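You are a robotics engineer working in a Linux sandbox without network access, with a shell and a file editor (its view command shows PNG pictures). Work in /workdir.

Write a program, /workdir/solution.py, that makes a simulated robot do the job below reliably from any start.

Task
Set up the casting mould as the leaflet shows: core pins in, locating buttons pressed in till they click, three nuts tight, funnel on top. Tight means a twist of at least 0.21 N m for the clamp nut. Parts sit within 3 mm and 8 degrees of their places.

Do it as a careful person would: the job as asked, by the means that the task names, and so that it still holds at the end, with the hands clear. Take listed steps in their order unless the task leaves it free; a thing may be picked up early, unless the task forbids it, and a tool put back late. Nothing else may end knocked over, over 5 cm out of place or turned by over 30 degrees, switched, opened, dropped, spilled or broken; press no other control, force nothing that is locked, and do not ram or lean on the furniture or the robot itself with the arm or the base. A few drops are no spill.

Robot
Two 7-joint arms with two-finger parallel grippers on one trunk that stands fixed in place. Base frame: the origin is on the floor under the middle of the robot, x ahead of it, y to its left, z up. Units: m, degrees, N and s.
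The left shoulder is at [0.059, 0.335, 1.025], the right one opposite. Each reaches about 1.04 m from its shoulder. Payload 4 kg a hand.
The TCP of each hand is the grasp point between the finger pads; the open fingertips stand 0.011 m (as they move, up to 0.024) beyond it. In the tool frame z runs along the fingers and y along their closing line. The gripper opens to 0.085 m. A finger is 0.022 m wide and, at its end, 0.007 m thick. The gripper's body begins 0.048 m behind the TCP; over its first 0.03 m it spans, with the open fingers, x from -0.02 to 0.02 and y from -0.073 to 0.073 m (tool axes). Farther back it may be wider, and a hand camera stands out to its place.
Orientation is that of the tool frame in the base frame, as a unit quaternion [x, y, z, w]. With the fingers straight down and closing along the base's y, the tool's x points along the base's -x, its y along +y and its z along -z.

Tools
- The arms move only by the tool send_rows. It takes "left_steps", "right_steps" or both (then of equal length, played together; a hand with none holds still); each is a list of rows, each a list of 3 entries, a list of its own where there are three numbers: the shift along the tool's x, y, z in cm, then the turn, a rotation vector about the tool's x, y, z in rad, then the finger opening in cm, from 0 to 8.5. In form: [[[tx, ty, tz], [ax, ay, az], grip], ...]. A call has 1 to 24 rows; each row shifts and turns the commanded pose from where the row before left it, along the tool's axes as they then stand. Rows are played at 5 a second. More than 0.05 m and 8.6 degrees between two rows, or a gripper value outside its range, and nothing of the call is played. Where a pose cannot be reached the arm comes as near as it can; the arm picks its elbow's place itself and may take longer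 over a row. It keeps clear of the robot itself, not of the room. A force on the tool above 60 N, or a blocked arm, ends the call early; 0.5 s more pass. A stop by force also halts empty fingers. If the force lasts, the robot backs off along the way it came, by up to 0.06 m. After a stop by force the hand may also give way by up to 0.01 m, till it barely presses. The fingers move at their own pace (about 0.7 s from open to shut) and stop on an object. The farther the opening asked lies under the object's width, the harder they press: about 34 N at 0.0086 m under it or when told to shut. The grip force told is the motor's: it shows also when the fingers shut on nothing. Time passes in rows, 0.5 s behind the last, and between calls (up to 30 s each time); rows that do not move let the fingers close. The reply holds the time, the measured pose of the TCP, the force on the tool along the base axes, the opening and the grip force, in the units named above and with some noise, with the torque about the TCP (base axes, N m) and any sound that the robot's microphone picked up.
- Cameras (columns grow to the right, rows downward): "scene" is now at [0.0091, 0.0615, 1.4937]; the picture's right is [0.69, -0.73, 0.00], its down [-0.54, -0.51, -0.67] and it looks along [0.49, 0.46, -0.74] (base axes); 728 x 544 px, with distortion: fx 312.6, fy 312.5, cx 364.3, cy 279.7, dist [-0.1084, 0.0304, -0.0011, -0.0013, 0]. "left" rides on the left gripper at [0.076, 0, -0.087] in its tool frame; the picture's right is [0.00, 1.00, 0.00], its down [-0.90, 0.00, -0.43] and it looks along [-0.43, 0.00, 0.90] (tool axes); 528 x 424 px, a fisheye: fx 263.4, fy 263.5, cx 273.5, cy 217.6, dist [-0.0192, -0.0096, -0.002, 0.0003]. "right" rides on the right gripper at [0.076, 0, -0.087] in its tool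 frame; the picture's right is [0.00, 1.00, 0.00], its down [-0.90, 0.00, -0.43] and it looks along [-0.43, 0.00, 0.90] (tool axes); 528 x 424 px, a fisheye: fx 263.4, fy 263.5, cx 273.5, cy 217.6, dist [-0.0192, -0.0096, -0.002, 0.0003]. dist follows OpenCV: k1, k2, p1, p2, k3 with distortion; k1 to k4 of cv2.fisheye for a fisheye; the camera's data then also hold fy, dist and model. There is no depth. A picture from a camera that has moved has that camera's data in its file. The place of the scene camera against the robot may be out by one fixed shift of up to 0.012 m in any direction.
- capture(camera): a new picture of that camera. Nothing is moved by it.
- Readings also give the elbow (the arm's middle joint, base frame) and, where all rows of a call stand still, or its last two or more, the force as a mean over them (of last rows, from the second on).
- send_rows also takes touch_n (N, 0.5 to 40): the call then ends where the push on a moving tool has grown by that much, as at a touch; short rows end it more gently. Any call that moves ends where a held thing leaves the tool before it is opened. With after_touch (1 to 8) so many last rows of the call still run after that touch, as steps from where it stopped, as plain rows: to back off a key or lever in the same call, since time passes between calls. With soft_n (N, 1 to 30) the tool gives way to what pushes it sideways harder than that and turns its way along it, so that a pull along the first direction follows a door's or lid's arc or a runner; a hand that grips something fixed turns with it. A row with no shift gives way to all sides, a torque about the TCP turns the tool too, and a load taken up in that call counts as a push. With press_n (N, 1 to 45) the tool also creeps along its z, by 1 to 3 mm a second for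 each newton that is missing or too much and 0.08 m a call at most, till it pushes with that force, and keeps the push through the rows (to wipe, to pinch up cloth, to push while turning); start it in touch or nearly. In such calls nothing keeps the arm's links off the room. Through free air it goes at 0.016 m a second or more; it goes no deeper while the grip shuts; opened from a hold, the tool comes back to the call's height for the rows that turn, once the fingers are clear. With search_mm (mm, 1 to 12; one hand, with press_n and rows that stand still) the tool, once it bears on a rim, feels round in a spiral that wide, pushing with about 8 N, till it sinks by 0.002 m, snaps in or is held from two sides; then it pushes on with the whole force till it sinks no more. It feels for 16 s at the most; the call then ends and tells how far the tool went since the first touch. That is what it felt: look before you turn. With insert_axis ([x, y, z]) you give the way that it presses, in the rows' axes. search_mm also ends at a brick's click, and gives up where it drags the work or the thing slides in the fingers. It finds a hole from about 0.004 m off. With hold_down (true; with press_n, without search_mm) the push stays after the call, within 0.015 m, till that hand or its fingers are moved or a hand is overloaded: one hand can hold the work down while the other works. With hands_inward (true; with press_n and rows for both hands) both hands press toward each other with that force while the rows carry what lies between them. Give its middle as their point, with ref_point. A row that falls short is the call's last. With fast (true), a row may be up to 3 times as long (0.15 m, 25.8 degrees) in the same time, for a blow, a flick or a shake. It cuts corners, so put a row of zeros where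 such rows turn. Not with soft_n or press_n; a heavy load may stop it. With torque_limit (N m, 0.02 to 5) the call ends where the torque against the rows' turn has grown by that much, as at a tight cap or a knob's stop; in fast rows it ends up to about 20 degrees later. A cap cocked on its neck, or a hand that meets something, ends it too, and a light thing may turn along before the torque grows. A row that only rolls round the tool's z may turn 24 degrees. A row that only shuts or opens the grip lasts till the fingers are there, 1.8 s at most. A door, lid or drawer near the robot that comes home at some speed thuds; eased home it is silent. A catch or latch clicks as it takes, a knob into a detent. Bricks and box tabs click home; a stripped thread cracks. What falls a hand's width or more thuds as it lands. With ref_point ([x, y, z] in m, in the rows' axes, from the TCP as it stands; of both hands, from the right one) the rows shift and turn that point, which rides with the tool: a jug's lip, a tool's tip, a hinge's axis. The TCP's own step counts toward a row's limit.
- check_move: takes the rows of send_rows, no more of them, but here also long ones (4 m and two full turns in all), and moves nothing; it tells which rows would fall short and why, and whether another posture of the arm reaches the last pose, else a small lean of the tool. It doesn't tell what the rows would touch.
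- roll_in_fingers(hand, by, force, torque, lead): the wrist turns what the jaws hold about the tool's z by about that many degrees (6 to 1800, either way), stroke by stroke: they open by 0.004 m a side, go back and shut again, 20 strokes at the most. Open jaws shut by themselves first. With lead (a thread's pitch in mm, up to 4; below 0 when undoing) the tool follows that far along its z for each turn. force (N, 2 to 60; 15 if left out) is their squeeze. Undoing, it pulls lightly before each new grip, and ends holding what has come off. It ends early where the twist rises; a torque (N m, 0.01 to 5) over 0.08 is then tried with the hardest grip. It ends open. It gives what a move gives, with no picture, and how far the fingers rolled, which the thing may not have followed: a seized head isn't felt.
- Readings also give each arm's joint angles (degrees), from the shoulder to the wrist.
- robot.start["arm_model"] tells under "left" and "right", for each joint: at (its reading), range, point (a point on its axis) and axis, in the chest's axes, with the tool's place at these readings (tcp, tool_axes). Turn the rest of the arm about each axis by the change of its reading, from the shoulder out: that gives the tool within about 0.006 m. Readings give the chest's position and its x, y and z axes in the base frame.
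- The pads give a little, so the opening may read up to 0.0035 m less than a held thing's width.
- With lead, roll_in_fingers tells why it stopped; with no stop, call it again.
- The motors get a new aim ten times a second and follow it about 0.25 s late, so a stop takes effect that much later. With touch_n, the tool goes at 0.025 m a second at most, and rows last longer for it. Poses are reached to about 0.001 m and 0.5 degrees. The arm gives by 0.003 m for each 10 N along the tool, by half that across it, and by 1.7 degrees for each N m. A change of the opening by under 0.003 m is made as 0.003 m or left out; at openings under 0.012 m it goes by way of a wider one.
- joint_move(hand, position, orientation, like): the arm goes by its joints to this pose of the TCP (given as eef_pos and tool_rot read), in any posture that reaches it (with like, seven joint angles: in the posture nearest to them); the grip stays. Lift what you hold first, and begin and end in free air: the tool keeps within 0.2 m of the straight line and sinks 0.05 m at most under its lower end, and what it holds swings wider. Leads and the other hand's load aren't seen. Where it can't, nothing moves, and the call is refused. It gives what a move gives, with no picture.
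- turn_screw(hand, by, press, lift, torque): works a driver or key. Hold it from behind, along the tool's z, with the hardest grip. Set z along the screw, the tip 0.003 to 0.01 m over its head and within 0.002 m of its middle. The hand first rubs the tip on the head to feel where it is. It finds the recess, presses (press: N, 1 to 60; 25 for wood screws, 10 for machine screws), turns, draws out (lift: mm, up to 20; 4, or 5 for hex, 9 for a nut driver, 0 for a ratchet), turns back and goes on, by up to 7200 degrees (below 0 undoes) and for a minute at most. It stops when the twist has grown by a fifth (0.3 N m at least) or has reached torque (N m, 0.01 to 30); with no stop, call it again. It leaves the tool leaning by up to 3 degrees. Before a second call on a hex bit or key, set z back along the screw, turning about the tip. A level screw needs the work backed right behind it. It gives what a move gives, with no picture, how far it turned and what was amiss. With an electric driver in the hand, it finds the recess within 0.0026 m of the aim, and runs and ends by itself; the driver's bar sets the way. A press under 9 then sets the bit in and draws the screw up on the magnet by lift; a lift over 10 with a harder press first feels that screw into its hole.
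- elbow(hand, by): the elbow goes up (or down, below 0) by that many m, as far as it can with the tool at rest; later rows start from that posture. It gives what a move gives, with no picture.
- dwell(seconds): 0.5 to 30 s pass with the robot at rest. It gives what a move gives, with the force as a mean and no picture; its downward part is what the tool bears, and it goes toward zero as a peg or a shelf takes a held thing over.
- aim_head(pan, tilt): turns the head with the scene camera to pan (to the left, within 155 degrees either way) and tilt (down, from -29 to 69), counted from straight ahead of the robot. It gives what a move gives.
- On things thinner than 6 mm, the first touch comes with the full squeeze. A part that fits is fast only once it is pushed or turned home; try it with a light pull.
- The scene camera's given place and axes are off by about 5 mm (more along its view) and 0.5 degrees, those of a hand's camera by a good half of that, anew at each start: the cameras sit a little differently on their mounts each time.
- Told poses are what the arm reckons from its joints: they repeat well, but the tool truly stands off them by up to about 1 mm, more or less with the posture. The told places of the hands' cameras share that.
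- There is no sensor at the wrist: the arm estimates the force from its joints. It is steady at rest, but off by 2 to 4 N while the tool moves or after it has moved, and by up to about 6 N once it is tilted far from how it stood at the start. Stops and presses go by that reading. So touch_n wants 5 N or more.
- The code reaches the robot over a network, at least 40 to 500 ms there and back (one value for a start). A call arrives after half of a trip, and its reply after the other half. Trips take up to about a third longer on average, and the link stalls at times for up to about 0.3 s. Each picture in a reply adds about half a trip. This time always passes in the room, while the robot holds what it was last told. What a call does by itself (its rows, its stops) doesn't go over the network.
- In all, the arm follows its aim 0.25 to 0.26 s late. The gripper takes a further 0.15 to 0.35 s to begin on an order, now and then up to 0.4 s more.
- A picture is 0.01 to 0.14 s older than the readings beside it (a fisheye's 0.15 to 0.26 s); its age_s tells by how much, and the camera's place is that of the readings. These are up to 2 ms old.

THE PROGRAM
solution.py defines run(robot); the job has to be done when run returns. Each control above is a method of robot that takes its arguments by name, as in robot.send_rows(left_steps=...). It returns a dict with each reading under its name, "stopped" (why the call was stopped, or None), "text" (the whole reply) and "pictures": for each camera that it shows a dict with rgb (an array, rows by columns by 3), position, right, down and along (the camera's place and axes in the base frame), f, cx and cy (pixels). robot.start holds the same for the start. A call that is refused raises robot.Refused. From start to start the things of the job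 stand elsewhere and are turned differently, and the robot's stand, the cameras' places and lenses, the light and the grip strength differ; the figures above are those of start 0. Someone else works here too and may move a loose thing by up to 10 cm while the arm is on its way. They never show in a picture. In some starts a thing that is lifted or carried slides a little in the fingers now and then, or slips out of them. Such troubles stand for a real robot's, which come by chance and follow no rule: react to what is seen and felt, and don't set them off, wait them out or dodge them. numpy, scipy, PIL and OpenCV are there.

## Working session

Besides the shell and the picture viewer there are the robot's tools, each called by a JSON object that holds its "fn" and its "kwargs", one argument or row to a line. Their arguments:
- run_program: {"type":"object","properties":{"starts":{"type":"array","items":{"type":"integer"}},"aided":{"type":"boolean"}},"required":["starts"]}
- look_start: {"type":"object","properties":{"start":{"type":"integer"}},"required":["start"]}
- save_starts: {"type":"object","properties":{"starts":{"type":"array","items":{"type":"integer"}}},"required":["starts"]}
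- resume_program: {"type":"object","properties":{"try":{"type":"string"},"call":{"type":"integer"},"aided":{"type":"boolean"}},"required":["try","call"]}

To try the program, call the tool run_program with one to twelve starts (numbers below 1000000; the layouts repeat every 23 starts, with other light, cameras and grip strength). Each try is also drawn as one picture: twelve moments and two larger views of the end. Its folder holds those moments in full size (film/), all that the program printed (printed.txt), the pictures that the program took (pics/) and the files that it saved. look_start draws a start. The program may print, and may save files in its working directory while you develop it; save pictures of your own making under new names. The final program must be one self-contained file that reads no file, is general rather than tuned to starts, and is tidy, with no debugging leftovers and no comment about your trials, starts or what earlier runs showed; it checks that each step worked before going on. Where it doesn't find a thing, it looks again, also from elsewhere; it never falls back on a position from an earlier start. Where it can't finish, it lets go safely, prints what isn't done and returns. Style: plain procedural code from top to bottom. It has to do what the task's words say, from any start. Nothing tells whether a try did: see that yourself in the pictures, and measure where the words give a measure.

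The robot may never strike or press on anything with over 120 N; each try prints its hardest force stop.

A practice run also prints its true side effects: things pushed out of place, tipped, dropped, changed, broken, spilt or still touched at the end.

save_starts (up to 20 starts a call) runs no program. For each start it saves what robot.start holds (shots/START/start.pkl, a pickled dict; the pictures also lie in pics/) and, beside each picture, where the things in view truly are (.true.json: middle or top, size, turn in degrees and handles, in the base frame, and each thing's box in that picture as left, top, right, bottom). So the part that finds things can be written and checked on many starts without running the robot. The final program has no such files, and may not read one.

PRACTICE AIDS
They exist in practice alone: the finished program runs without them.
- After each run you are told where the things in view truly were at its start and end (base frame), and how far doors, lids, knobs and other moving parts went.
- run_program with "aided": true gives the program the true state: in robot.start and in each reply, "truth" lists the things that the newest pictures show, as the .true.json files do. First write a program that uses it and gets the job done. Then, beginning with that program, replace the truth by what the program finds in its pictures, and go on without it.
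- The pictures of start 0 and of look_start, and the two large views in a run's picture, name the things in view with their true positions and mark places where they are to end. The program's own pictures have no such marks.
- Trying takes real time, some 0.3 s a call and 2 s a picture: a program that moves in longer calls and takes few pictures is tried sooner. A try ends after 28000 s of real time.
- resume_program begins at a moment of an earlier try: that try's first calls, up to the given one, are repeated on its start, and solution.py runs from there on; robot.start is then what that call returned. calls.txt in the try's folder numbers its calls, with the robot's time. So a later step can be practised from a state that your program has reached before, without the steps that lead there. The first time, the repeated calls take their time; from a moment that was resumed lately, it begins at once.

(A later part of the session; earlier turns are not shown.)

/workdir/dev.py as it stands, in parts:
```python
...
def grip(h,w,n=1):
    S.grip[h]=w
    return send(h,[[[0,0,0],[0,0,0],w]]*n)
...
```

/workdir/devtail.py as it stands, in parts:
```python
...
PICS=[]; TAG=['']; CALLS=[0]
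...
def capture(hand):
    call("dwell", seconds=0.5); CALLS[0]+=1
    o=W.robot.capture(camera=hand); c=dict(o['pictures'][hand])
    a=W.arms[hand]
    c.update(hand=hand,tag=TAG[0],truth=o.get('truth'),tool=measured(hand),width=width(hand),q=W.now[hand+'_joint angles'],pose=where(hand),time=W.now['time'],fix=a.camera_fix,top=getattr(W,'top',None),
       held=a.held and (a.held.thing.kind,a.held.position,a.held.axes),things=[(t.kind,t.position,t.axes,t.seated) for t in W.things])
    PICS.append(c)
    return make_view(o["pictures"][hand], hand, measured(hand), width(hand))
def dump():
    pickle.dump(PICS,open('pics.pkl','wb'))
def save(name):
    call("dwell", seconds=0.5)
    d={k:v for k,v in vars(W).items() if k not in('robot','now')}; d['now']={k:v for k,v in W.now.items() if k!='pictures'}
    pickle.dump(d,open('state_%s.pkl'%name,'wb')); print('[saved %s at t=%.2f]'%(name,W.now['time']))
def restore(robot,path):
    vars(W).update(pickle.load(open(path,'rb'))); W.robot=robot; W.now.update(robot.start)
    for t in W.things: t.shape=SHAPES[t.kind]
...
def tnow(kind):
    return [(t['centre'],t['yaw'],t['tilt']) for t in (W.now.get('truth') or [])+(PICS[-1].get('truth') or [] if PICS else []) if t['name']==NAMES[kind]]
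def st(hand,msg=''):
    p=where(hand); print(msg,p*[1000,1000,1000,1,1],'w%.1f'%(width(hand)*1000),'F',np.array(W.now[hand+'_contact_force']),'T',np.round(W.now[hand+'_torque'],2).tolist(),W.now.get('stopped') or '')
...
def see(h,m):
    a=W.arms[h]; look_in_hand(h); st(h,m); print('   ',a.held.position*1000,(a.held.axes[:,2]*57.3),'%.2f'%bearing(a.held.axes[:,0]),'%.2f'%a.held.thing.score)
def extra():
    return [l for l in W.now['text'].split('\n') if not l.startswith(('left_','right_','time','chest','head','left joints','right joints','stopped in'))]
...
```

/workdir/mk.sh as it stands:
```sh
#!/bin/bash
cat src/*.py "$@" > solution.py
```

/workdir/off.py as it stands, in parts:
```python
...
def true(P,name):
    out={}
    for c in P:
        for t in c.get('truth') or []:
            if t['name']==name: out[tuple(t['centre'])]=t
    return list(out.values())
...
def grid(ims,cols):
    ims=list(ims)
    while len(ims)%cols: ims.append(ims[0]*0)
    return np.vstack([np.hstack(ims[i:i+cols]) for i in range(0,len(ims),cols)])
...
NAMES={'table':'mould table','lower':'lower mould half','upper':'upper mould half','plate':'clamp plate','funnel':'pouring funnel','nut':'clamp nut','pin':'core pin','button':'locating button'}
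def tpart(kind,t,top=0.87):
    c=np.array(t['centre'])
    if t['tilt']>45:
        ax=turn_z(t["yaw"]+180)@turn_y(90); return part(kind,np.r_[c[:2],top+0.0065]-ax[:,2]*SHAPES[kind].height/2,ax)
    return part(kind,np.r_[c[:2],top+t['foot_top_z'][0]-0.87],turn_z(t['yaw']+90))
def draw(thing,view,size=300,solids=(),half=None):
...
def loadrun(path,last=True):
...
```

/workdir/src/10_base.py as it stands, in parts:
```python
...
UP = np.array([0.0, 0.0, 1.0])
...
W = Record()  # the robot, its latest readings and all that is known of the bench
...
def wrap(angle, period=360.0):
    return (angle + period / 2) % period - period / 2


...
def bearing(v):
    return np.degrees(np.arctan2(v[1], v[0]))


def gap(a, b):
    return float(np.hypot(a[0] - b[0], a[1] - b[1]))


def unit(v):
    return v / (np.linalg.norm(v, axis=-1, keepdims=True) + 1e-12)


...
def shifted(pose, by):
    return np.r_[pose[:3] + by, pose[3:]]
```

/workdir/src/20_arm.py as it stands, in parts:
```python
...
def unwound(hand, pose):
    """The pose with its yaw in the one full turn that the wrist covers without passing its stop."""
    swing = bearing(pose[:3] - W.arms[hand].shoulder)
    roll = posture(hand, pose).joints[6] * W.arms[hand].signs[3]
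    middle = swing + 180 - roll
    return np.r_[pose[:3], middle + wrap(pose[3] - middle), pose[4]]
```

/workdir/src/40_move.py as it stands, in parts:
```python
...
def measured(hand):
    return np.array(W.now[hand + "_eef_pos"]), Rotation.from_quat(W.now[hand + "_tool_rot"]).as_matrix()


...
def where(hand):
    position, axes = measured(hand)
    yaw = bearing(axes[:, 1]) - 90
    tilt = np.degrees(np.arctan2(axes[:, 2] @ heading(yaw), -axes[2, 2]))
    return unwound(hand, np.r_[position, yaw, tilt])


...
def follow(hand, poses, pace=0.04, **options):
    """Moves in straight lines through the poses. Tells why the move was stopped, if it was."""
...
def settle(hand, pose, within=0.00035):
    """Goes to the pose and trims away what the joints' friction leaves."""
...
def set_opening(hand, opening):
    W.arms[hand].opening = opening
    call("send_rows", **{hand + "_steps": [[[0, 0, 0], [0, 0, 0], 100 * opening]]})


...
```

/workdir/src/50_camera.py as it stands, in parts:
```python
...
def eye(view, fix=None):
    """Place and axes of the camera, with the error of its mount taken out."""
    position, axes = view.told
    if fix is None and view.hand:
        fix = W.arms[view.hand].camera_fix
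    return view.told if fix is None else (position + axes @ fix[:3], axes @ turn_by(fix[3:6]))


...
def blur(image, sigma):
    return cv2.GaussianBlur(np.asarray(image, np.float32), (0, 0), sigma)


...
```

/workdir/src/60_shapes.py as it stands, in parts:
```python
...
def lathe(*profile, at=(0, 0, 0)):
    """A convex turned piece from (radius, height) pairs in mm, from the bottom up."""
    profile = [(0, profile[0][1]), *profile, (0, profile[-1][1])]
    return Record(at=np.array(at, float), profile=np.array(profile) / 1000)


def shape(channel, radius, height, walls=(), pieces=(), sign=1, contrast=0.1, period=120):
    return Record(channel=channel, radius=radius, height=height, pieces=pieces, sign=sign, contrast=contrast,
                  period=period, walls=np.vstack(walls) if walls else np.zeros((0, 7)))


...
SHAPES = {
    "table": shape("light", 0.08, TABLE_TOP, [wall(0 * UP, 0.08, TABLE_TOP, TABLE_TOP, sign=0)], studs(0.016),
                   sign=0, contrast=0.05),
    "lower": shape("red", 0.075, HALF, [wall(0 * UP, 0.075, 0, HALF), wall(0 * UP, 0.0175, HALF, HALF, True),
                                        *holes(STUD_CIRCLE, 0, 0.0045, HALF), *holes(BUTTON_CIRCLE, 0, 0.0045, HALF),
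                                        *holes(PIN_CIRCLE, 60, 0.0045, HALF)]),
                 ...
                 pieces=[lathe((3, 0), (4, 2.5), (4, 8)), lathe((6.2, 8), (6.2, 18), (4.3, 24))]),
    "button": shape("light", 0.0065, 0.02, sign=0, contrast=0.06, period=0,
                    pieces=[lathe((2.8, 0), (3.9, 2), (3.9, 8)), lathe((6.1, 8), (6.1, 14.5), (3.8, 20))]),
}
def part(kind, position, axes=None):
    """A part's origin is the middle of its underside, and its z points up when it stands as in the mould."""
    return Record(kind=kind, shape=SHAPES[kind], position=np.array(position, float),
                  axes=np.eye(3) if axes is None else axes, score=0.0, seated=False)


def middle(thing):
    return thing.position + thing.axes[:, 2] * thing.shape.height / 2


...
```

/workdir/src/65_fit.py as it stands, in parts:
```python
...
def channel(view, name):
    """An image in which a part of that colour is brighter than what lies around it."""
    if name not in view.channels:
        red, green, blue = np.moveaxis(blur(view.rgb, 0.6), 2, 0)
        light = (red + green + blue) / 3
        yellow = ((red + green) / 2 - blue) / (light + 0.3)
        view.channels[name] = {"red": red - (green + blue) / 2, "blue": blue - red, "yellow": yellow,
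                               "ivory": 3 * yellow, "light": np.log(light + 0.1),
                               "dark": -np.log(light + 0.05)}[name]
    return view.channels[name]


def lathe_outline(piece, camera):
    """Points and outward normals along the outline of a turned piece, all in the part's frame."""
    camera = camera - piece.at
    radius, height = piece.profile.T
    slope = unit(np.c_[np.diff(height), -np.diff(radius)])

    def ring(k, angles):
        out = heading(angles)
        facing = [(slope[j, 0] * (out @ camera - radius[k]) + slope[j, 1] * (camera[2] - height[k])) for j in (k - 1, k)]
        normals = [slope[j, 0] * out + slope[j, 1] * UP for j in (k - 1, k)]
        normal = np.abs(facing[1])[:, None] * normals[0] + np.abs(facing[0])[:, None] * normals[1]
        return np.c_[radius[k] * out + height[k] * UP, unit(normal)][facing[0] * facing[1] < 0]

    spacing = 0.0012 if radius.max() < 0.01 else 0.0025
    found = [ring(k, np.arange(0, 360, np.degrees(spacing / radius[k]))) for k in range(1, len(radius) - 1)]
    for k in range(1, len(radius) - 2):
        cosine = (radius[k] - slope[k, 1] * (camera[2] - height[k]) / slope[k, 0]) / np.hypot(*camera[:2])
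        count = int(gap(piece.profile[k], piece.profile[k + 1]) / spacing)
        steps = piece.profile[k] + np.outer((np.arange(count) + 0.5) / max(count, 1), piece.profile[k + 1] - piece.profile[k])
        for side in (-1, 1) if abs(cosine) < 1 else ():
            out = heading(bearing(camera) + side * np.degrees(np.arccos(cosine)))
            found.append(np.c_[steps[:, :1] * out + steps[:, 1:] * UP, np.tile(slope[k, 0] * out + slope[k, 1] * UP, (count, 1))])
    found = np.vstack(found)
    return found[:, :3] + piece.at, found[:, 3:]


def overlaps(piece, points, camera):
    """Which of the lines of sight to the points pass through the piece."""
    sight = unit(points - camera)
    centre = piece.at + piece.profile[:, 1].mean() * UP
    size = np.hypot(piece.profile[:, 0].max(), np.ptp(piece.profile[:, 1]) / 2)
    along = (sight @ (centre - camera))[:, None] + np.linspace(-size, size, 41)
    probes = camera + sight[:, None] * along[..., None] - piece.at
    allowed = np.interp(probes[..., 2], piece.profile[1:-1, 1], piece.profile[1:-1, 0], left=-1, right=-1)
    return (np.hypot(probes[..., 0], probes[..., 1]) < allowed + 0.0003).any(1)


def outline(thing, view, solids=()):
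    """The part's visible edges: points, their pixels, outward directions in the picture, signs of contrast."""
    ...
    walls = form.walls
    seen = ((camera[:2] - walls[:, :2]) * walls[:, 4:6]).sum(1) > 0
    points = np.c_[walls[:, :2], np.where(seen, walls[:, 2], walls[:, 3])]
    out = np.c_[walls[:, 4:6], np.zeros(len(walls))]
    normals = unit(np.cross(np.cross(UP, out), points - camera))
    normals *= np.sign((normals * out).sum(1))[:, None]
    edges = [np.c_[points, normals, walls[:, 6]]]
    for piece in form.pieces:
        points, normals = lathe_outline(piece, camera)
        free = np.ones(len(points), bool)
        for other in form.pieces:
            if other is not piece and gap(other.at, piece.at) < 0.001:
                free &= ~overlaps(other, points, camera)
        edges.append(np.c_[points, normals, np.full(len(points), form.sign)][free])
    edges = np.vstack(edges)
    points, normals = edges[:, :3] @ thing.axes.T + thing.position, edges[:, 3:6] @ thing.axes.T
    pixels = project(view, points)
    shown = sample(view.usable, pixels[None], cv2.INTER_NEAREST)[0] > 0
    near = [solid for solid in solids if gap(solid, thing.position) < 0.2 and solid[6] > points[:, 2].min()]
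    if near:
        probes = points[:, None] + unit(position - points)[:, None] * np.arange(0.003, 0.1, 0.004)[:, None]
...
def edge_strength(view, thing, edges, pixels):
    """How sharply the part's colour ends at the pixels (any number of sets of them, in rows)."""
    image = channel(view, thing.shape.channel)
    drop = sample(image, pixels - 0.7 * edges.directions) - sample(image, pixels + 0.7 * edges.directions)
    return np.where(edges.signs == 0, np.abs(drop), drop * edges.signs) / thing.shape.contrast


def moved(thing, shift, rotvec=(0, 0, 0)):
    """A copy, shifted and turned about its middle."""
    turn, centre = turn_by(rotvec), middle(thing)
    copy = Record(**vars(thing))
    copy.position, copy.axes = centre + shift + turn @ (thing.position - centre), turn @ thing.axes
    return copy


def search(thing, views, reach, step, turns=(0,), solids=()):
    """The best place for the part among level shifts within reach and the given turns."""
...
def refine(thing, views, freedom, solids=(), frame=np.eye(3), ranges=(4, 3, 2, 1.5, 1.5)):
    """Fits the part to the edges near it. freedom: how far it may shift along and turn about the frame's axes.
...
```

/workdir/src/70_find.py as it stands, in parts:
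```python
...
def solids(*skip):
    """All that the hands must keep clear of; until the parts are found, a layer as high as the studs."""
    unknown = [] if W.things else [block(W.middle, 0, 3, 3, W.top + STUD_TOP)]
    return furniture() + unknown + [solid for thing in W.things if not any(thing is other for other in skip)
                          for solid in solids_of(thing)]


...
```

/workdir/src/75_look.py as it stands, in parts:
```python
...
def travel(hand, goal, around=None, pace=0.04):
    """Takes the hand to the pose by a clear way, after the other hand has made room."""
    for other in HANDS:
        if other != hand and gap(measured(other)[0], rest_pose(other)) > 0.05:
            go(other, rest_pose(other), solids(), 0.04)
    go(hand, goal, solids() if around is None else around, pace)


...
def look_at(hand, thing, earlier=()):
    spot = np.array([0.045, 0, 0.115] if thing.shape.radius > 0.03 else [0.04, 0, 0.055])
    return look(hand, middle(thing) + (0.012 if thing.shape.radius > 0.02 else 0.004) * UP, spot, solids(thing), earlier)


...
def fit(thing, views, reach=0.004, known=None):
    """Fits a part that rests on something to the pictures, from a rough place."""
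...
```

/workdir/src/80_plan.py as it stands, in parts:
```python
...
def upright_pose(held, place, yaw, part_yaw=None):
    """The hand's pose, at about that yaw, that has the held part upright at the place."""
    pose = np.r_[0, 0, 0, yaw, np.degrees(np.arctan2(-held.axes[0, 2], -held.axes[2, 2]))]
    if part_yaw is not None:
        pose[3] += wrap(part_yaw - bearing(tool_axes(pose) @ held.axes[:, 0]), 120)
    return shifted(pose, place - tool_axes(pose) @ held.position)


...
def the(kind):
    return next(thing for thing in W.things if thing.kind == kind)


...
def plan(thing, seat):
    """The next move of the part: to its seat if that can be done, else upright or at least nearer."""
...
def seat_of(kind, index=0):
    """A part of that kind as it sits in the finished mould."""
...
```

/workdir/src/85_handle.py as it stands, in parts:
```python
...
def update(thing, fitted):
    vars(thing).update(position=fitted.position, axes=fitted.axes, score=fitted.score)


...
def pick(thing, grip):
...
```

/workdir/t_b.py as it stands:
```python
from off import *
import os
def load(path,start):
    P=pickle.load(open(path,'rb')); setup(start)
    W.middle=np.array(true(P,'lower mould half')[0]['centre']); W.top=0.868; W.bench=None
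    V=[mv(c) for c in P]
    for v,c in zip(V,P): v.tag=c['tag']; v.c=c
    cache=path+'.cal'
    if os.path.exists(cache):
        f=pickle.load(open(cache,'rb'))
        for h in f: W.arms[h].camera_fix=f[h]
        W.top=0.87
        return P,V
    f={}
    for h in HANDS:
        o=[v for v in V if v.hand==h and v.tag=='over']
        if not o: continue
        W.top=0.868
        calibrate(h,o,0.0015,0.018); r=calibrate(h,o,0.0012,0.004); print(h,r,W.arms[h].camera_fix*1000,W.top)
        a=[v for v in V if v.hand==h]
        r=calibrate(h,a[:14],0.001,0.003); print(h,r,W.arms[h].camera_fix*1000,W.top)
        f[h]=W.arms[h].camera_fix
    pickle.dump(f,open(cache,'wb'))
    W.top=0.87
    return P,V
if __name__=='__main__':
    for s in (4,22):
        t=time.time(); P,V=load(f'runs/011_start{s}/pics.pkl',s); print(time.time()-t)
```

```bash
cd /workdir && cat > e14.py <<'E'
def run(robot):
    restore(robot,'/workdir/runs/021_start22/state_j.pkl')
    try:
        h='left'; a=W.arms[h]; a.command=measured(h); N=a.held.thing; a.held=None; a.opening=0.042
        update(N,seat_of('nut',0)); N.seated=True
        print(where(h)); p=where(h); p[4]=0; follow(h,[shifted(p,0.04*UP)])
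        N=the('funnel'); TAG[0]='funnel'
        v=look_at(h,N); update(N,fit(N,[v],0.005)); print(N.position*1000,N.score)
        seat=seat_of('funnel',0); p=plan(N,seat); print(p.goal,p.grip.pose[3:],p.yaw)
        pick(N,p.grip); see(h,'funnel')
        pose=unwound(h,upright_pose(a.held,seat.position,p.yaw)); rise=0.011
        travel(h,shifted(pose,(rise+0.03)*UP),solids(N)); see(h,'above')
        pose=unwound(h,upright_pose(a.held,seat.position,p.yaw))
        settle(h,shifted(pose,(rise+0.002)*UP)); st(h,'settled'); capture(h); print(tnow('funnel'))
        W.pose=pose; save('k')
        s=follow(h,[shifted(pose,-0.006*UP)],pace=0.002,touch_n=8); print((where(h)-pose)*[1000,1000,1000,1,1],W.now[h+'_contact_force'],s,extra())
        capture(h); print(tnow('funnel'))
        set_opening(h,p.grip.opening); a.held=None
        follow(h,[shifted(where(h),0.05*UP)]); capture(h); print(PICS[-1]['truth'])
        look_at(h,seat_of('plate'))
    finally: dump()
E
./mk.sh devtail.py e14.py
```

```text
(no output)
```

{"fn": "resume_program", "kwargs": {
  "try": "022_start22",
  "call": 327,
  "aided": true
}}

```text
start 22: the program crashed; ended at 692 s after 32 calls; force stops 0; side effects: none; picture: runs/024_start22/film.png
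truly, at the start (base frame, m): mould table middle [0.535, 0.39, 0.907], turned -90.0 degrees; lower mould half middle [0.435, 0.56, 0.878], turned -70.0 degrees; core pin middle [0.343, 0.421, 0.882], turned -126.0 degrees; core pin middle [0.516, 0.279, 0.882], turned 46.0 degrees; core pin middle [0.388, 0.25, 0.882], turned 68.0 degrees; upper mould half middle [0.613, 0.57, 0.878], turned -105.0 degrees; clamp plate middle [0.433, 0.73, 0.874], turned -87.0 degrees; pouring funnel middle [0.653, 0.341, 0.893], turned -84.0 degrees; locating button middle [0.346, 0.723, 0.877], turned -92.0 degrees; locating button middle [0.428, 0.288, 0.877], turned -37.0 degrees; locating button middle [0.619, 0.255, 0.877], turned 167.0 degrees; clamp nut middle [0.73, 0.304, 0.877], turned 48.0 degrees; clamp nut middle [0.818, 0.334, 0.877], turned -10.0 degrees; clamp nut middle [0.801, 0.248, 0.877], turned -68.0 degrees; fan setting middle [0.581, -0.1, 0.807], turned -90.0 degrees
truly, at the end (base frame, m): mould table middle [0.535, 0.39, 0.907], turned -90.0 degrees; lower mould half middle [0.535, 0.389, 0.892], turned -90.0 degrees; core pin middle [0.554, 0.42, 0.903], turned 172.0 degrees; core pin middle [0.553, 0.358, 0.903], turned 84.0 degrees; upper mould half middle [0.535, 0.39, 0.908], turned -90.0 degrees; clamp plate middle [0.549, 0.39, 0.92], turned -90.0 degrees; pouring funnel middle [0.536, 0.39, 0.933], turned -39.0 degrees; locating button middle [0.428, 0.288, 0.877], turned -37.0 degrees; locating button middle [0.619, 0.255, 0.877], turned 167.0 degrees; clamp nut middle [0.599, 0.39, 0.931], turned 76.0 degrees; clamp nut middle [0.818, 0.334, 0.877], turned -10.0 degrees; clamp nut middle [0.801, 0.248, 0.877], turned -68.0 degrees;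 top drawer middle [0.543, 0.53, 0.738], slid to 0.0 (shut 0.0, open 0.445); leaflet middle [0.801, 0.6, 1.003], turned -90.0 degrees; second drawer middle [0.543, 0.53, 0.592], slid to 0.0 (shut 0.0, open 0.445)
truly, parts that move: top drawer slides from 0 (shut) to 445 (open) mm: 0 at the start, 0 to 0 on the way, 0 at the end; second drawer slides from 0 (shut) to 445 (open) mm: 0 at the start, 0 to 0 on the way, 0 at the end
4], 'yaw': 172.0, 'tilt': 0, 'foot_top_z': [0.891, 0.915]}, {'name': 'core pin', 'centre': [0.553, 0.358, 0.903], 'size': [0.013, 0.013, 0.024], 'yaw': 84.0, 'tilt': 0, 'foot_top_z': [0.891, 0.915]}, {'name': 'upper mould half', 'centre': [0.535, 0.39, 0.908], 'size': [0.15, 0.15, 0.016], 'yaw': -90.0, 'tilt': 0, 'foot_top_z': [0.9, 0.916]}, {'name': 'clamp plate', 'centre': [0.549, 0.39, 0.92], 'size': [0.137, 0.119, 0.008], 'yaw': -90.0, 'tilt': 0, 'foot_top_z': [0.916, 0.924]}, {'name': 'pouring funnel', 'centre': [0.536, 0.39, 0.933], 'size': [0.054, 0.054, 0.046], 'yaw': -39.0, 'tilt': 0, 'foot_top_z': [0.91, 0.956]}, {'name': 'locating button', 'centre': [0.428, 0.288, 0.877], 'size': [0.013, 0.013, 0.02], 'yaw': -37.0, 'tilt': 90, 'foot_top_z': [0.87, 0.883]}, {'name': 'locating button', 'centre': [0.619, 0.255, 0.877], 'size': [0.013, 0.013, 0.02], 'yaw': 167.0, 'tilt': 90, 'foot_top_z': [0.87, 0.883]}, {'name': 'clamp nut', 'centre': [0.599, 0.39, 0.931], 'size': [0.03, 0.03, 0.014], 'yaw': 76.0, 'tilt': 0, 'foot_top_z': [0.924, 0.938]}, {'name': 'clamp nut', 'centre': [0.818, 0.334, 0.877], 'size': [0.03, 0.03, 0.014], 'yaw': -10.0, 'tilt': 0, 'foot_top_z': [0.87, 0.884]}, {'name': 'clamp nut', 'centre': [0.801, 0.248, 0.877], 'size': [0.03, 0.03, 0.014], 'yaw': -68.0, 'tilt': 0, 'foot_top_z': [0.87, 0.884]}, {'name': 'top drawer',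 'centre': [0.543, 0.53, 0.738], 'handles': [[0.312, 0.53, 0.756]], 'moves': 'slides', 'axis': [-1.0, 0.0, 0.0], 'now': 0.0, 'shut_open': [0.0, 0.445]}, {'name': 'leaflet', 'centre': [0.801, 0.6, 1.003], 'size': [0.42, 0.193, 0.265], 'yaw': -90.0, 'tilt': 0, 'foot_top_z': [0.87, 1.135]}, {'name': 'second drawer', 'centre': [0.543, 0.53, 0.592], 'handles': [[0.312, 0.53, 0.61]], 'moves': 'slides', 'axis': [-1.0, 0.0, 0.0], 'now': 0.0, 'shut_open': [0.0, 0.445]}]
Traceback (most recent call last):
  File "solution.py", line 1437, in run
    look_at(h,seat_of('plate'))
    ~~~~~~~^^^^^^^^^^^^^^^^^^^^
  File "solution.py", line 989, in look_at
    return look(hand, middle(thing) + (0.012 if thing.shape.radius > 0.02 else 0.004) * UP, spot, solids(thing), earlier)
  File "solution.py", line 984, in look
    raise Trouble("the %s hand cannot get a look" % hand)
<run_path>.Trouble: the left hand cannot get a look
```

```bash
cd /workdir && head -12 runs/024_start22/printed.txt | cut -c1-300; ls runs/024_start22/pics | tail -5
```

```text
[  0.6   0.4   0.9 143.2  -2. ]
[652.5 341.7 870. ] 0.46721559343159985
seat [135.   0.] 180
funnel [652.5 341.1 933.7 134.8   0.1] w53.1 F [-1.5  1.5 -1.4] T [-0.1, -0.25, 0.01] 
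    [-1.5  0.2 42.8] [  3.2   0.1 -57.2] -51.22 0.34
above [533.8 389.3 997.1 180.   -3. ] w53.1 F [-0.7 -0.5 -1.4] T [0.18, 0.01, 0.04] 
    [-1.2  0.5 42.5] [  3.1   0.1 -57.2] -51.22 0.22
settled [534.6 390.4 968.9 180.   -3. ] w53.1 F [-1.   0.7 -4.1] T [-0.03, -0.06, 0.12] 
[([0.536, 0.39, 0.948], -39.0, 3), ([0.536, 0.39, 0.948], -39.0, 3)]
[saved k at t=684.10]
[ 0.6  0.4 -1.5  0.   0.3] [-1.8, -0.2, 0.6] stopped in row 11 (left hand): the force on the tool changed by as much as was asked; the commanded pose now lies on the row's line, as far along as the tool got []
[([0.536, 0.39, 0.933], -39.0, 0), ([0.536, 0.39, 0.933], -39.0, 0)]
409_left.png
413_left.json
413_left.png
418_left.json
418_left.png
```

View /workdir/runs/024_start22/film.png

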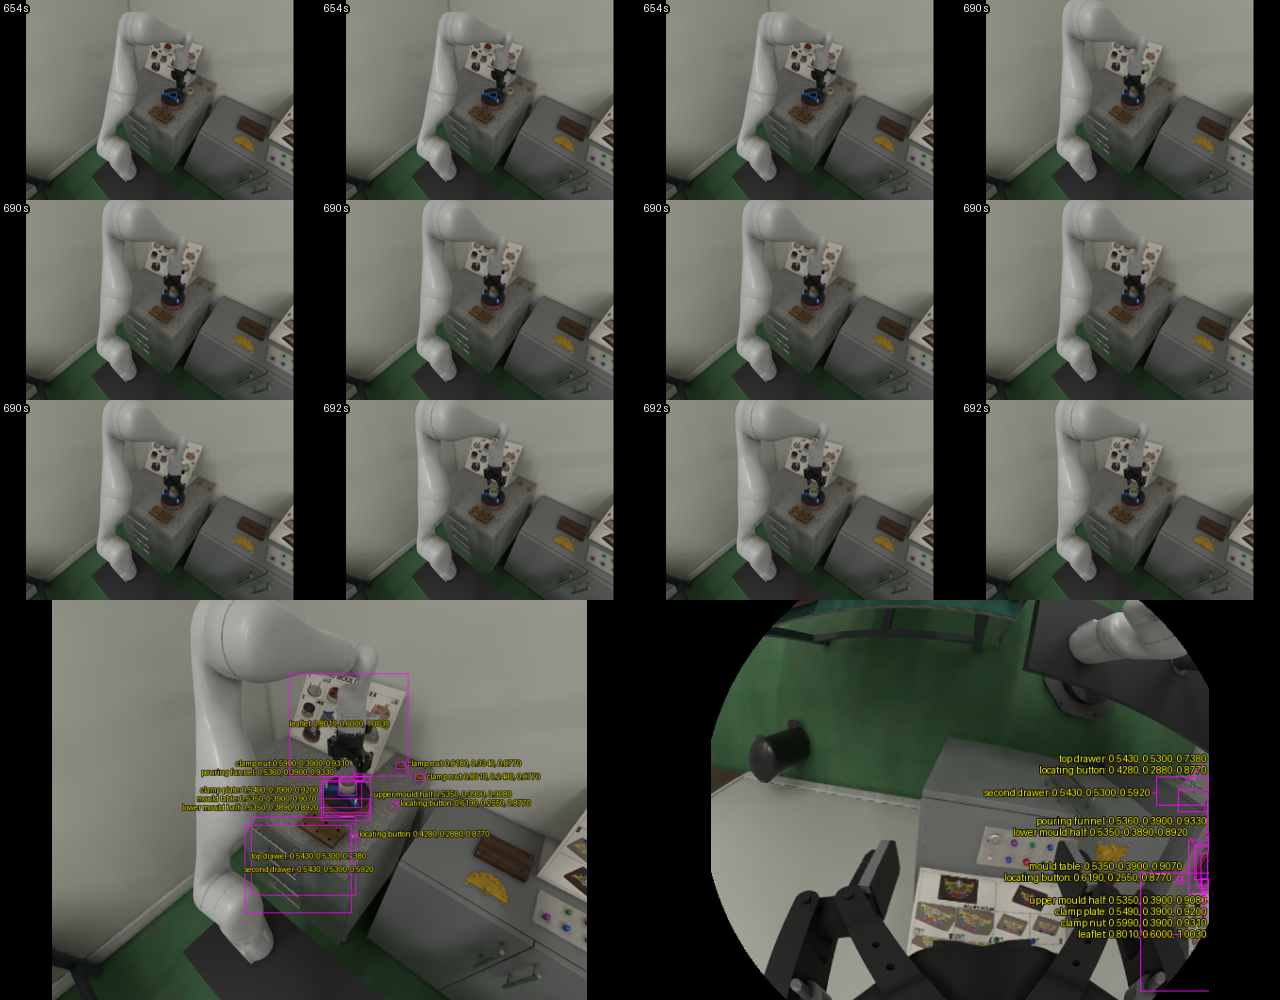

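```bash
cd /workdir && cat > t_h.py <<'E'
from off import *
import json
for s in range(23):
    T={}
    for f in glob.glob(f'shots/{s}/pics/*.true.json'):
        for t in json.load(open(f))['things']: T[(t['name'],tuple(t['centre']))]=t
    T=list(T.values())
    cnt={k:sum(t['name']==n for t in T) for k,n in NAMES.items()}
    odd=[(t['name'][:12],t['centre'],t['tilt'],t['foot_top_z']) for t in T if t['name'] in NAMES.values() and (t['foot_top_z'][0]>0.8705 or t['foot_top_z'][0]<0.8695 or t['tilt']!=(90 if 'button' in t['name'] else 0))]
    print(s,''.join(str(v) for v in cnt.values()),odd)
E
python3 t_h.py; cat t_plan.py t_e.py t_g.py
```

```text
0 11111333 []
1 11111333 []
2 11111333 [('locating but', [0.49, -0.094, 0.888], 0, [0.878, 0.898])]
3 11111333 []
4 11111333 []
5 11111333 []
6 11111333 []
7 11111333 []
8 11111333 [('locating but', [0.748, 0.197, 0.876], 90, [0.867, 0.886])]
9 11111333 []
10 11111333 []
11 11111333 []
12 11111333 []
13 11111333 []
14 11111333 [('locating but', [0.749, 0.175, 0.879], 119, [0.866, 0.891])]
15 11111333 [('locating but', [0.493, -0.032, 0.888], 0, [0.878, 0.898])]
16 11111333 []
17 11111333 []
18 11111333 [('core pin', [0.524, 0.0, 0.888], 0, [0.876, 0.9])]
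19 11111332 []
20 11111332 [('core pin', [0.46, -0.064, 0.888], 0, [0.876, 0.9])]
21 11111333 []
22 11111333 []
from off import *
import json
def world(s):
    setup(s); T={}
    for f in glob.glob(f'/workdir/shots/{s}/pics/*.true.json'):
        for t in json.load(open(f))['things']: T[(t['name'],tuple(t['centre']))]=t
    W.things=[]; W.top=0.87
    for k,n in NAMES.items():
        for t in T.values():
            if t['name']==n:
                p=tpart(k,t)
                if k=='plate': p.position+=0.0185*heading(t['yaw']-90)
                W.things.append(p)
                if k=='table': yaw=t['yaw']; o=p.position.copy()
    R=turn_z(yaw); W.middle=o
    W.bench=Record(centre=o+R@[-0.14,0.065,0],yaw=yaw,half=np.array([0.3,0.29]),leaflet=(-0.28,0.14,0.105))
    W.things.append(part('rack',o+R@[-0.01,-0.143,0],R))
    W.hands=[h for h in HANDS if gap(W.arms[h].shoulder,the('lower').position)<0.85]
    return R,o
if __name__=='__main__':
  for s in map(int,sys.argv[1:]):
    R,o=world(s); print('==',s,W.hands,end=' ')
    t0=time.time()
    for kind in ('lower','pin','button','upper','plate','nut','funnel'):
        for i,t in enumerate([t for t in W.things if t.kind==kind]):
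            seat=seat_of(kind,i); print('|',kind[:3],end=' ')
            for n in range(4):
                try: p=plan(t,seat)
                except Trouble as e: print('FAIL',((t.position-o)@R*1000)[:2],end=' '); break
                print('%s%s%d(%.1f)'%(p.grip.hand[0].upper(),p.goal[:2],p.grip.pose[4],p.cost),end=' ')
                pose={'seat':upright_pose,'stand':upright_pose,'lay':lying_pose}[p.goal](p.grip.held,p.place,p.yaw)
                t.position=pose[:3]+tool_axes(pose)@p.grip.held.position; t.axes=tool_axes(pose)@p.grip.held.axes
                if p.goal=='seat': break
            t.position,t.axes,t.seated=seat.position,seat.axes,True
    print('%.0fs'%(time.time()-t0))
from t_b import *
for s in (22,4):
    P,V=load(f'runs/011_start{s}/pics.pkl',s); W.things=[]
    B=[v for v in V if v.tag=='button']
    for k in range(0,9,3):
        vs=B[k:k+3]; t=min(true(P,'locating button'),key=lambda t:gap(t['centre'],vs[0].c['target'])); T=tpart('button',t)
        out=''
        for sub in ([0],[1],[2],[0,1],[0,1,2]):
            views=[vs[i] for i in sub]; res=[]
            for turn in range(0,360,10):
                f=search(moved(T,0,np.radians(turn)*UP),views,0.005,0.0007); res.append((f.score,turn,f))
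            best=max(res,key=lambda r:r[0]); opp=max([r for r in res if abs(wrap(r[1]-best[1]))>60],key=lambda r:r[0])
            f=refine(best[2],views,[.003,.003,0,0,0,10]); d=(middle(f)-middle(T))@T.axes*1000
            out+='| %4.0f %4.1f %4.1f  %.2f/%.2f '%(wrap(bearing(f.axes[:,2])-bearing(T.axes[:,2])),d[2],d[1],best[0],opp[0])
        print(out)
from off import *
ims=[]
for s,xy in ((5,(0.565,-0.059)),(8,(0.748,0.197)),(14,(0.749,0.175)),(15,(0.493,-0.032)),(11,(0.412,-0.076)),(8,(0.466,-0.138))):
    P,V=loadrun(f'runs/018_start{s}')
    vs=[v for v in V if 'target' in v.c and gap(v.c['target'],xy)<0.01]
    print([t for t in true(P,'locating button') if gap(t['centre'],xy)<0.01])
    for v in (vs*5)[:5]:
        c=project(v,v.c['target']); k=2.0; M=np.array([[k,0,125-k*c[0]],[0,k,125-k*c[1]]])
        im=cv2.warpAffine(show(v.rgb),M,(250,250),flags=cv2.INTER_CUBIC); cv2.putText(im,'%d %d'%(s,1000*np.linalg.norm(eye(v)[0]-v.c['target'])),(3,14),0,0.5,(0,255,255)); ims.append(im)
cv2.imwrite('v/a.png',grid(ims,5))
P,V=loadrun(f'runs/018_start8')
for c in P[:20]: print(c['tag'],c['hand'],c['top'],None if c['fix'] is None else c['fix']*1000)
```

```bash
cd /workdir && cat > t_i.py <<'E'
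from off import *
ims=[]
for s in (0,9,11):
    P,V=loadrun(f'runs/018_start{s}')
    for t in true(P,'locating button')[:2]:
        vs=[v for v in V if v.tag=='near' and gap(v.c['target'],t['centre'])<0.01]
        if len(vs)<2: continue
        B=tpart('button',t,W.top); B=refine(B,vs,[.002,.002,0.001,0,0,5])
        print(s,t['centre'],middle(B)*1000,t['yaw'],bearing(-B.axes[:,2]),B.score)
        ims+=[draw(B,v,330,half=42) for v in (vs*2)[:2]]
cv2.imwrite('v/a.png',grid(ims,4))
E
python3 t_i.py
```

```text
0 [0.442, 0.337, 0.877] [441.73 336.83 875.77] -152.0 -152.21315091812306 0.3443589422177012
0 [0.356, 0.28, 0.877] [356.21 280.08 875.98] -23.0 -24.947686899374553 0.2474905522378988
9 [0.679, -0.223, 0.877] [ 678.89 -223.    876.72] 141.0 139.98984684029168 0.21407494101943883
9 [0.428, -0.054, 0.877] [428.29 -54.16 876.61] 86.0 89.36829662923692 0.29191870177654666
11 [0.412, -0.076, 0.877] [412.58 -75.69 875.25] 40.0 40.13200359499327 0.2850854497223621
11 [0.418, -0.122, 0.877] [ 417.99 -122.44  876.49] -138.0 -138.76873171139292 0.21287652731672269
```

View /workdir/v/a.png

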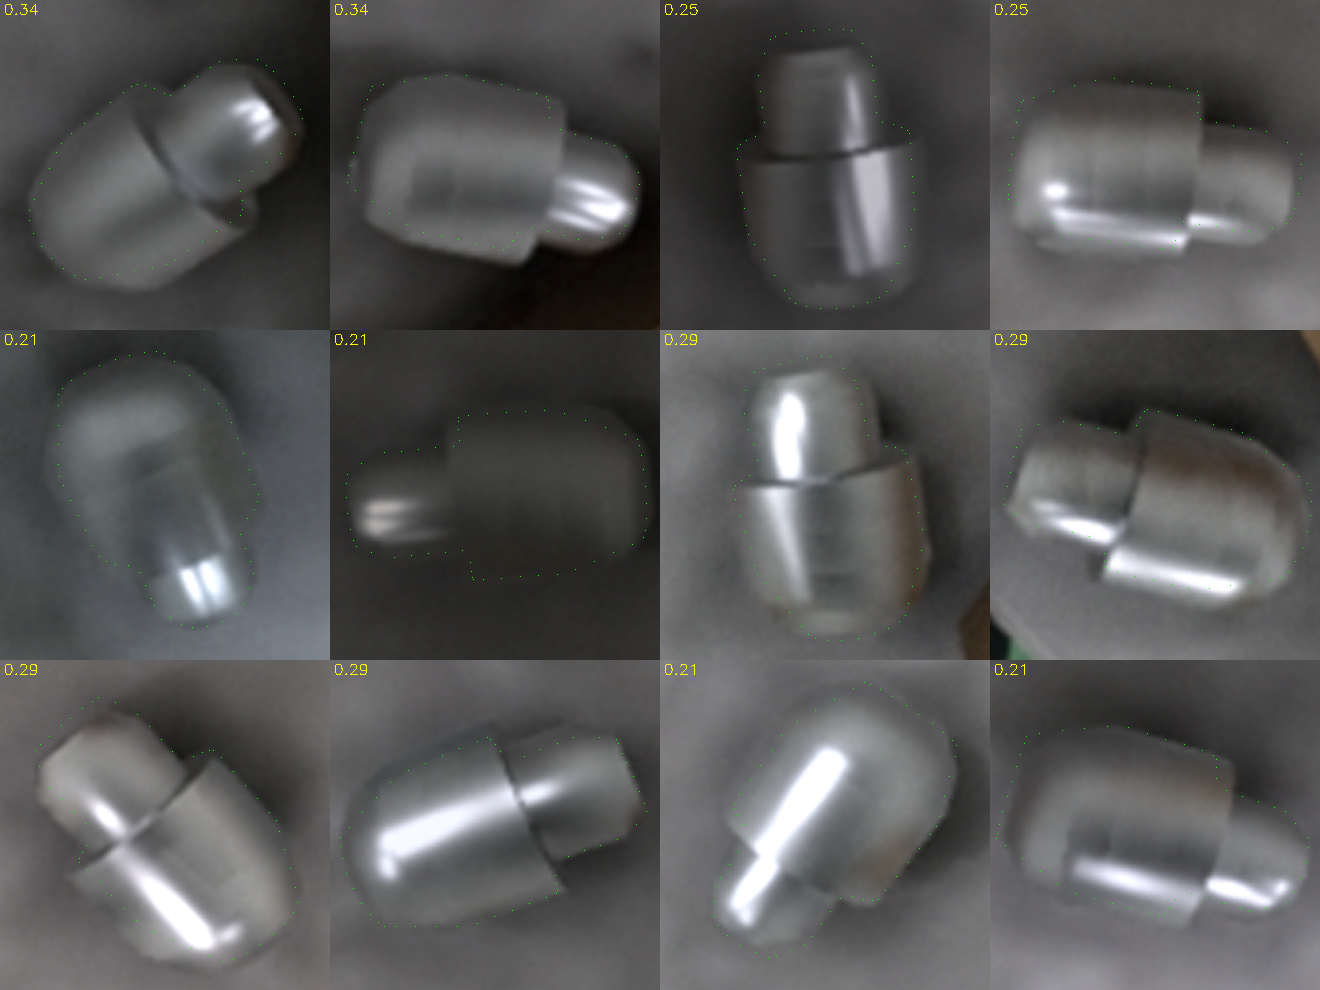

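```bash
cd /workdir && python3 - <<'E'
s=open('src/65_fit.py').read()
s=s.replace('''        view.channels[name] = {"red": red - (green + blue) / 2, "blue": blue - red, "yellow": yellow,
                               "ivory": 3 * yellow, "light": np.log(light + 0.1),
                               "dark": -np.log(light + 0.05)}[name]''','''        level = np.log(light + 0.1)
        view.channels[name] = {"red": red - (green + blue) / 2, "blue": blue - red, "yellow": yellow, "ivory": 3 * yellow,
                               "light": level, "dark": -level, "sharp": blur(level, 0.7) - blur(level, 2.5)}[name]''')
s=s.replace('''def lathe_outline(piece, camera):
    """Points and outward normals along the outline of a turned piece, all in the part's frame."""''','''def lathe_outline(piece, camera, creases):
    """Points and outward normals along the outline of a turned piece, all in the part's frame."""''')
s=s.replace('''        return np.c_[radius[k] * out + height[k] * UP, unit(normal)][facing[0] * facing[1] < 0]''','''        seen = np.maximum(*facing) > 0 if creases and slope[k - 1] @ slope[k] < 0.2 else facing[0] * facing[1] < 0
        normal = np.cross(np.cross(UP, out), radius[k] * out + height[k] * UP - camera)
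        normal *= np.sign((normal * (normals[0] + normals[1])).sum(1))[:, None]
        return np.c_[radius[k] * out + height[k] * UP, unit(normal)][seen]''')
s=s.replace('''        normal = np.abs(facing[1])[:, None] * normals[0] + np.abs(facing[0])[:, None] * normals[1]
''','')
s=s.replace('''def overlaps(piece, points, camera):
    """Which of the lines of sight to the points pass through the piece."""''','''def overlaps(piece, points, camera, beyond):
    """Which of the lines of sight pass through the piece, on their way to the points or up to that far beyond."""''')
s=s.replace('''    return (np.hypot(probes[..., 0], probes[..., 1]) < allowed + 0.0003).any(1)''','''    within = along < np.linalg.norm(points - camera, axis=1, keepdims=True) + beyond
    return (within & (np.hypot(probes[..., 0], probes[..., 1]) < allowed + 0.0003)).any(1)''')
s=s.replace("points, normals = lathe_outline(piece, camera)","points, normals = lathe_outline(piece, camera, form.sign == 0)")
s=s.replace("free &= ~overlaps(other, points, camera)","free &= ~overlaps(other, points, camera, form.sign)")
open('src/65_fit.py','w').write(s)
E
cat > t_j.py <<'E'
from off import *
D=[]
for s in (0,1,5,9,11,14,15):
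    P,V=loadrun(f'runs/018_start{s}')
    for t in true(P,'locating button'):
        vs=[v for v in V if v.tag=='near' and gap(v.c['target'],t['centre'])<0.01]
        for v in vs: v.told=eye(v); v.hand=None
        if len(vs)>=2 and t['tilt']==90: D.append((s,t,vs,W.top))
def mk(x,c=0.02):
    SHAPES['button']=shape("sharp", 0.0065, 0.02, sign=0, contrast=c, period=0,pieces=[lathe((x[0],x[1]),(x[2],x[3]),(x[2],x[4])),lathe((x[5],x[4]),(x[5],x[6]),(x[7],x[8]))])
def total(x):
    mk(x); r=[]
    for s,t,vs,top in D:
        B=refine(tpart('button',t,top),vs,[.002,.002,0.001,0,0,5],ranges=(4,3,2,1.5))
        e=[np.tanh(edge_strength(v,B,o,o.pixels[None])/2).mean() for v in vs for o in [outline(B,v)]]
        r.append(np.mean(e))
    return np.mean(r)
if __name__=='__main__':
    x=np.array([3,0.2,3.9,2,7.2,6.1,16,4.6,19.6]); best=total(x); print(len(D),best)
    for step in (0.4,0.3,0.15):
        for i in range(len(x)):
            for d in (step,-step):
                while 1:
                    y=x.copy(); y[i]+=d*(3 if i in(3,6) else 1); v=total(y)
                    if v<=best: break
                    x,best=y,v
        print(x,best)
E
time python3 t_j.py
```

```text
19 0.5775249617935445
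[ 2.2 -0.2  3.9  2.   7.2  6.5 16.   3.8 19.6] 0.6082462916235832
[ 2.2 -0.2  4.5  2.   7.2  6.5 16.   3.8 19.6] 0.6199087747143217
[ 2.2  -0.05  4.35  2.    7.2   6.5  16.    3.95 19.45] 0.6238567049806887
real	0m50.019s
user	0m46.933s
sys	0m0.920s
```

```bash
cd /workdir && python3 - <<'E'
s=open('src/60_shapes.py').read()
s=s.replace('''    "button": shape("light", 0.0065, 0.02, sign=0, contrast=0.06, period=0,
                    pieces=[lathe((2.8, 0), (3.9, 2), (3.9, 8)), lathe((6.1, 8), (6.1, 14.5), (3.8, 20))]),''','''    "button": shape("sharp", 0.0065, 0.0196, sign=0, contrast=0.02, period=0,
                    pieces=[lathe((2.4, 0), (4.3, 2), (4.3, 7.1)), lathe((6.5, 7.1), (6.5, 16), (4, 19.6))]),''')
open('src/60_shapes.py','w').write(s)
E
cat > t_k.py <<'E'
from t_j import *
for s,t,vs,top in D:
    T=tpart('button',t,top); out='%2d '%s
    for sub in ([0],[1],[0,1]):
        views=[vs[i] for i in sub]; res=[]
        for turn in range(0,360,10):
            f=search(moved(T,0,np.radians(turn)*UP),views,0.006,0.0005); res.append((f.score,turn,f))
        best=max(res,key=lambda r:r[0]); opp=max([r for r in res if abs(wrap(r[1]-best[1]))>60],key=lambda r:r[0])
        f=refine(best[2],views,[.003,.003,0,0,0,10]); d=(middle(f)-middle(T))@T.axes*1000
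        up=search(part('button',np.r_[t['centre'][:2],top]),views,0.006,0.0005)
        none=max(search(moved(T,[0.017,0.017,0],np.radians(turn)*UP),views,0.006,0.0005).score for turn in range(0,360,30))
        out+='| %4.0f %4.1f %4.1f  %.2f/%.2f/%.2f/%.2f %.2f'%(wrap(bearing(f.axes[:,2])-bearing(T.axes[:,2])),d[2],d[1],best[0],opp[0],up.score,none,f.score)
    print(out)
E
time python3 t_k.py
```

```text
 0 |    1  0.1  0.5  0.73/0.59/0.51/0.44 0.63|    1 -1.0  0.6  0.73/0.59/0.57/0.39 0.59|    1 -0.1  0.5  0.77/0.60/0.58/0.38 0.52
 0 |   -1  0.5  0.1  0.65/0.52/0.48/0.28 0.49|   -0 -0.1  0.7  0.64/0.51/0.48/0.25 0.51|   -2  0.2  0.5  0.68/0.54/0.49/0.26 0.36
 0 |   -0 -1.1 -1.0  0.64/0.60/0.58/0.25 0.51|   -2 -0.1 -1.3  0.73/0.62/0.55/0.29 0.53|   -1 -0.1 -1.3  0.73/0.62/0.64/0.27 0.41
 1 |   -2 -0.4 -0.7  0.58/0.52/0.48/0.32 0.45|    1 -0.7 -0.5  0.59/0.54/0.49/0.35 0.58|    1 -0.5 -0.5  0.66/0.56/0.50/0.34 0.52
 1 |  140 -2.4 -0.3  0.66/0.65/0.58/0.34 0.40|    1 -0.7  0.3  0.76/0.62/0.55/0.35 0.62|    0 -0.7  0.3  0.76/0.68/0.59/0.36 0.41
 1 |   -1 -0.3 -0.3  0.65/0.55/0.52/0.53 0.47|    1 -1.5 -0.3  0.52/0.51/0.46/0.47 0.58|   -1 -0.3 -0.3  0.62/0.55/0.55/0.53 0.46
 5 |    0 -0.0 -1.4  0.69/0.68/0.67/0.51 0.48|    1 -1.0 -1.2  0.73/0.68/0.69/0.45 0.48|    1 -0.4 -1.5  0.79/0.72/0.72/0.49 0.36
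 5 |    1 -0.4  0.2  0.73/0.53/0.48/0.26 0.66|    0 -0.6 -0.0  0.56/0.48/0.44/0.26 0.50|    1 -0.4  0.2  0.72/0.53/0.46/0.26 0.60
 5 |    0 -1.3 -0.2  0.63/0.57/0.54/0.27 0.50|   -0 -0.7 -0.7  0.59/0.49/0.43/0.28 0.60|   -1 -0.7 -0.6  0.65/0.54/0.52/0.26 0.48
 9 |   -0 -0.4  0.1  0.56/0.44/0.47/0.20 0.49|    6  0.4 -0.4  0.49/0.41/0.45/0.19 0.28|    1 -0.0  0.3  0.56/0.45/0.43/0.22 0.42
 9 |    0  0.2  0.5  0.61/0.55/0.49/0.36 0.52|   -0  0.3 -0.3  0.71/0.61/0.57/0.30 0.53|    0  0.3  0.1  0.70/0.60/0.59/0.30 0.30
 9 |   -1 -1.1 -0.2  0.54/0.51/0.53/0.26 0.57|   -1 -1.0  0.2  0.65/0.50/0.48/0.25 0.47|    1 -1.1 -0.1  0.66/0.52/0.50/0.27 0.47
11 |    1 -0.0 -0.4  0.65/0.53/0.51/0.24 0.52|    1 -0.9 -0.4  0.70/0.51/0.43/0.34 0.56|   -0 -0.6 -0.4  0.71/0.56/0.49/0.32 0.35
11 |   -1 -0.4 -0.2  0.58/0.48/0.47/0.22 0.54|    0 -1.2  0.6  0.60/0.51/0.46/0.22 0.57|   -1 -0.5 -0.2  0.62/0.50/0.49/0.22 0.46
11 |  175  4.3  1.8  0.60/0.59/0.51/0.28 0.35|   87 -0.3 -0.1  0.63/0.54/0.51/0.29 0.48|   84  0.0  0.0  0.65/0.61/0.60/0.31 0.38
14 |   -1  0.8 -0.3  0.67/0.51/0.45/0.36 0.53|    0  0.4 -0.7  0.65/0.55/0.48/0.41 0.70|   -1  0.8 -0.5  0.70/0.57/0.50/0.38 0.46
14 |    0 -0.0 -0.1  0.67/0.52/0.49/0.38 0.63|   -0  0.3  0.2  0.67/0.53/0.49/0.44 0.58|   -1  0.1  0.0  0.73/0.59/0.51/0.38 0.55
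15 |   -1 -0.8 -0.6  0.67/0.61/0.55/0.29 0.39|    1 -0.9 -0.2  0.62/0.60/0.56/0.46 0.61|    1 -0.8 -0.3  0.71/0.63/0.57/0.41 0.42
15 |   -0 -1.3  0.7  0.70/0.56/0.50/0.35 0.64|   -0 -1.5  0.5  0.68/0.53/0.47/0.33 0.40|   -0 -1.3  0.7  0.76/0.62/0.52/0.35 0.54
real	0m18.759s
user	0m17.727s
sys	0m0.700s
```

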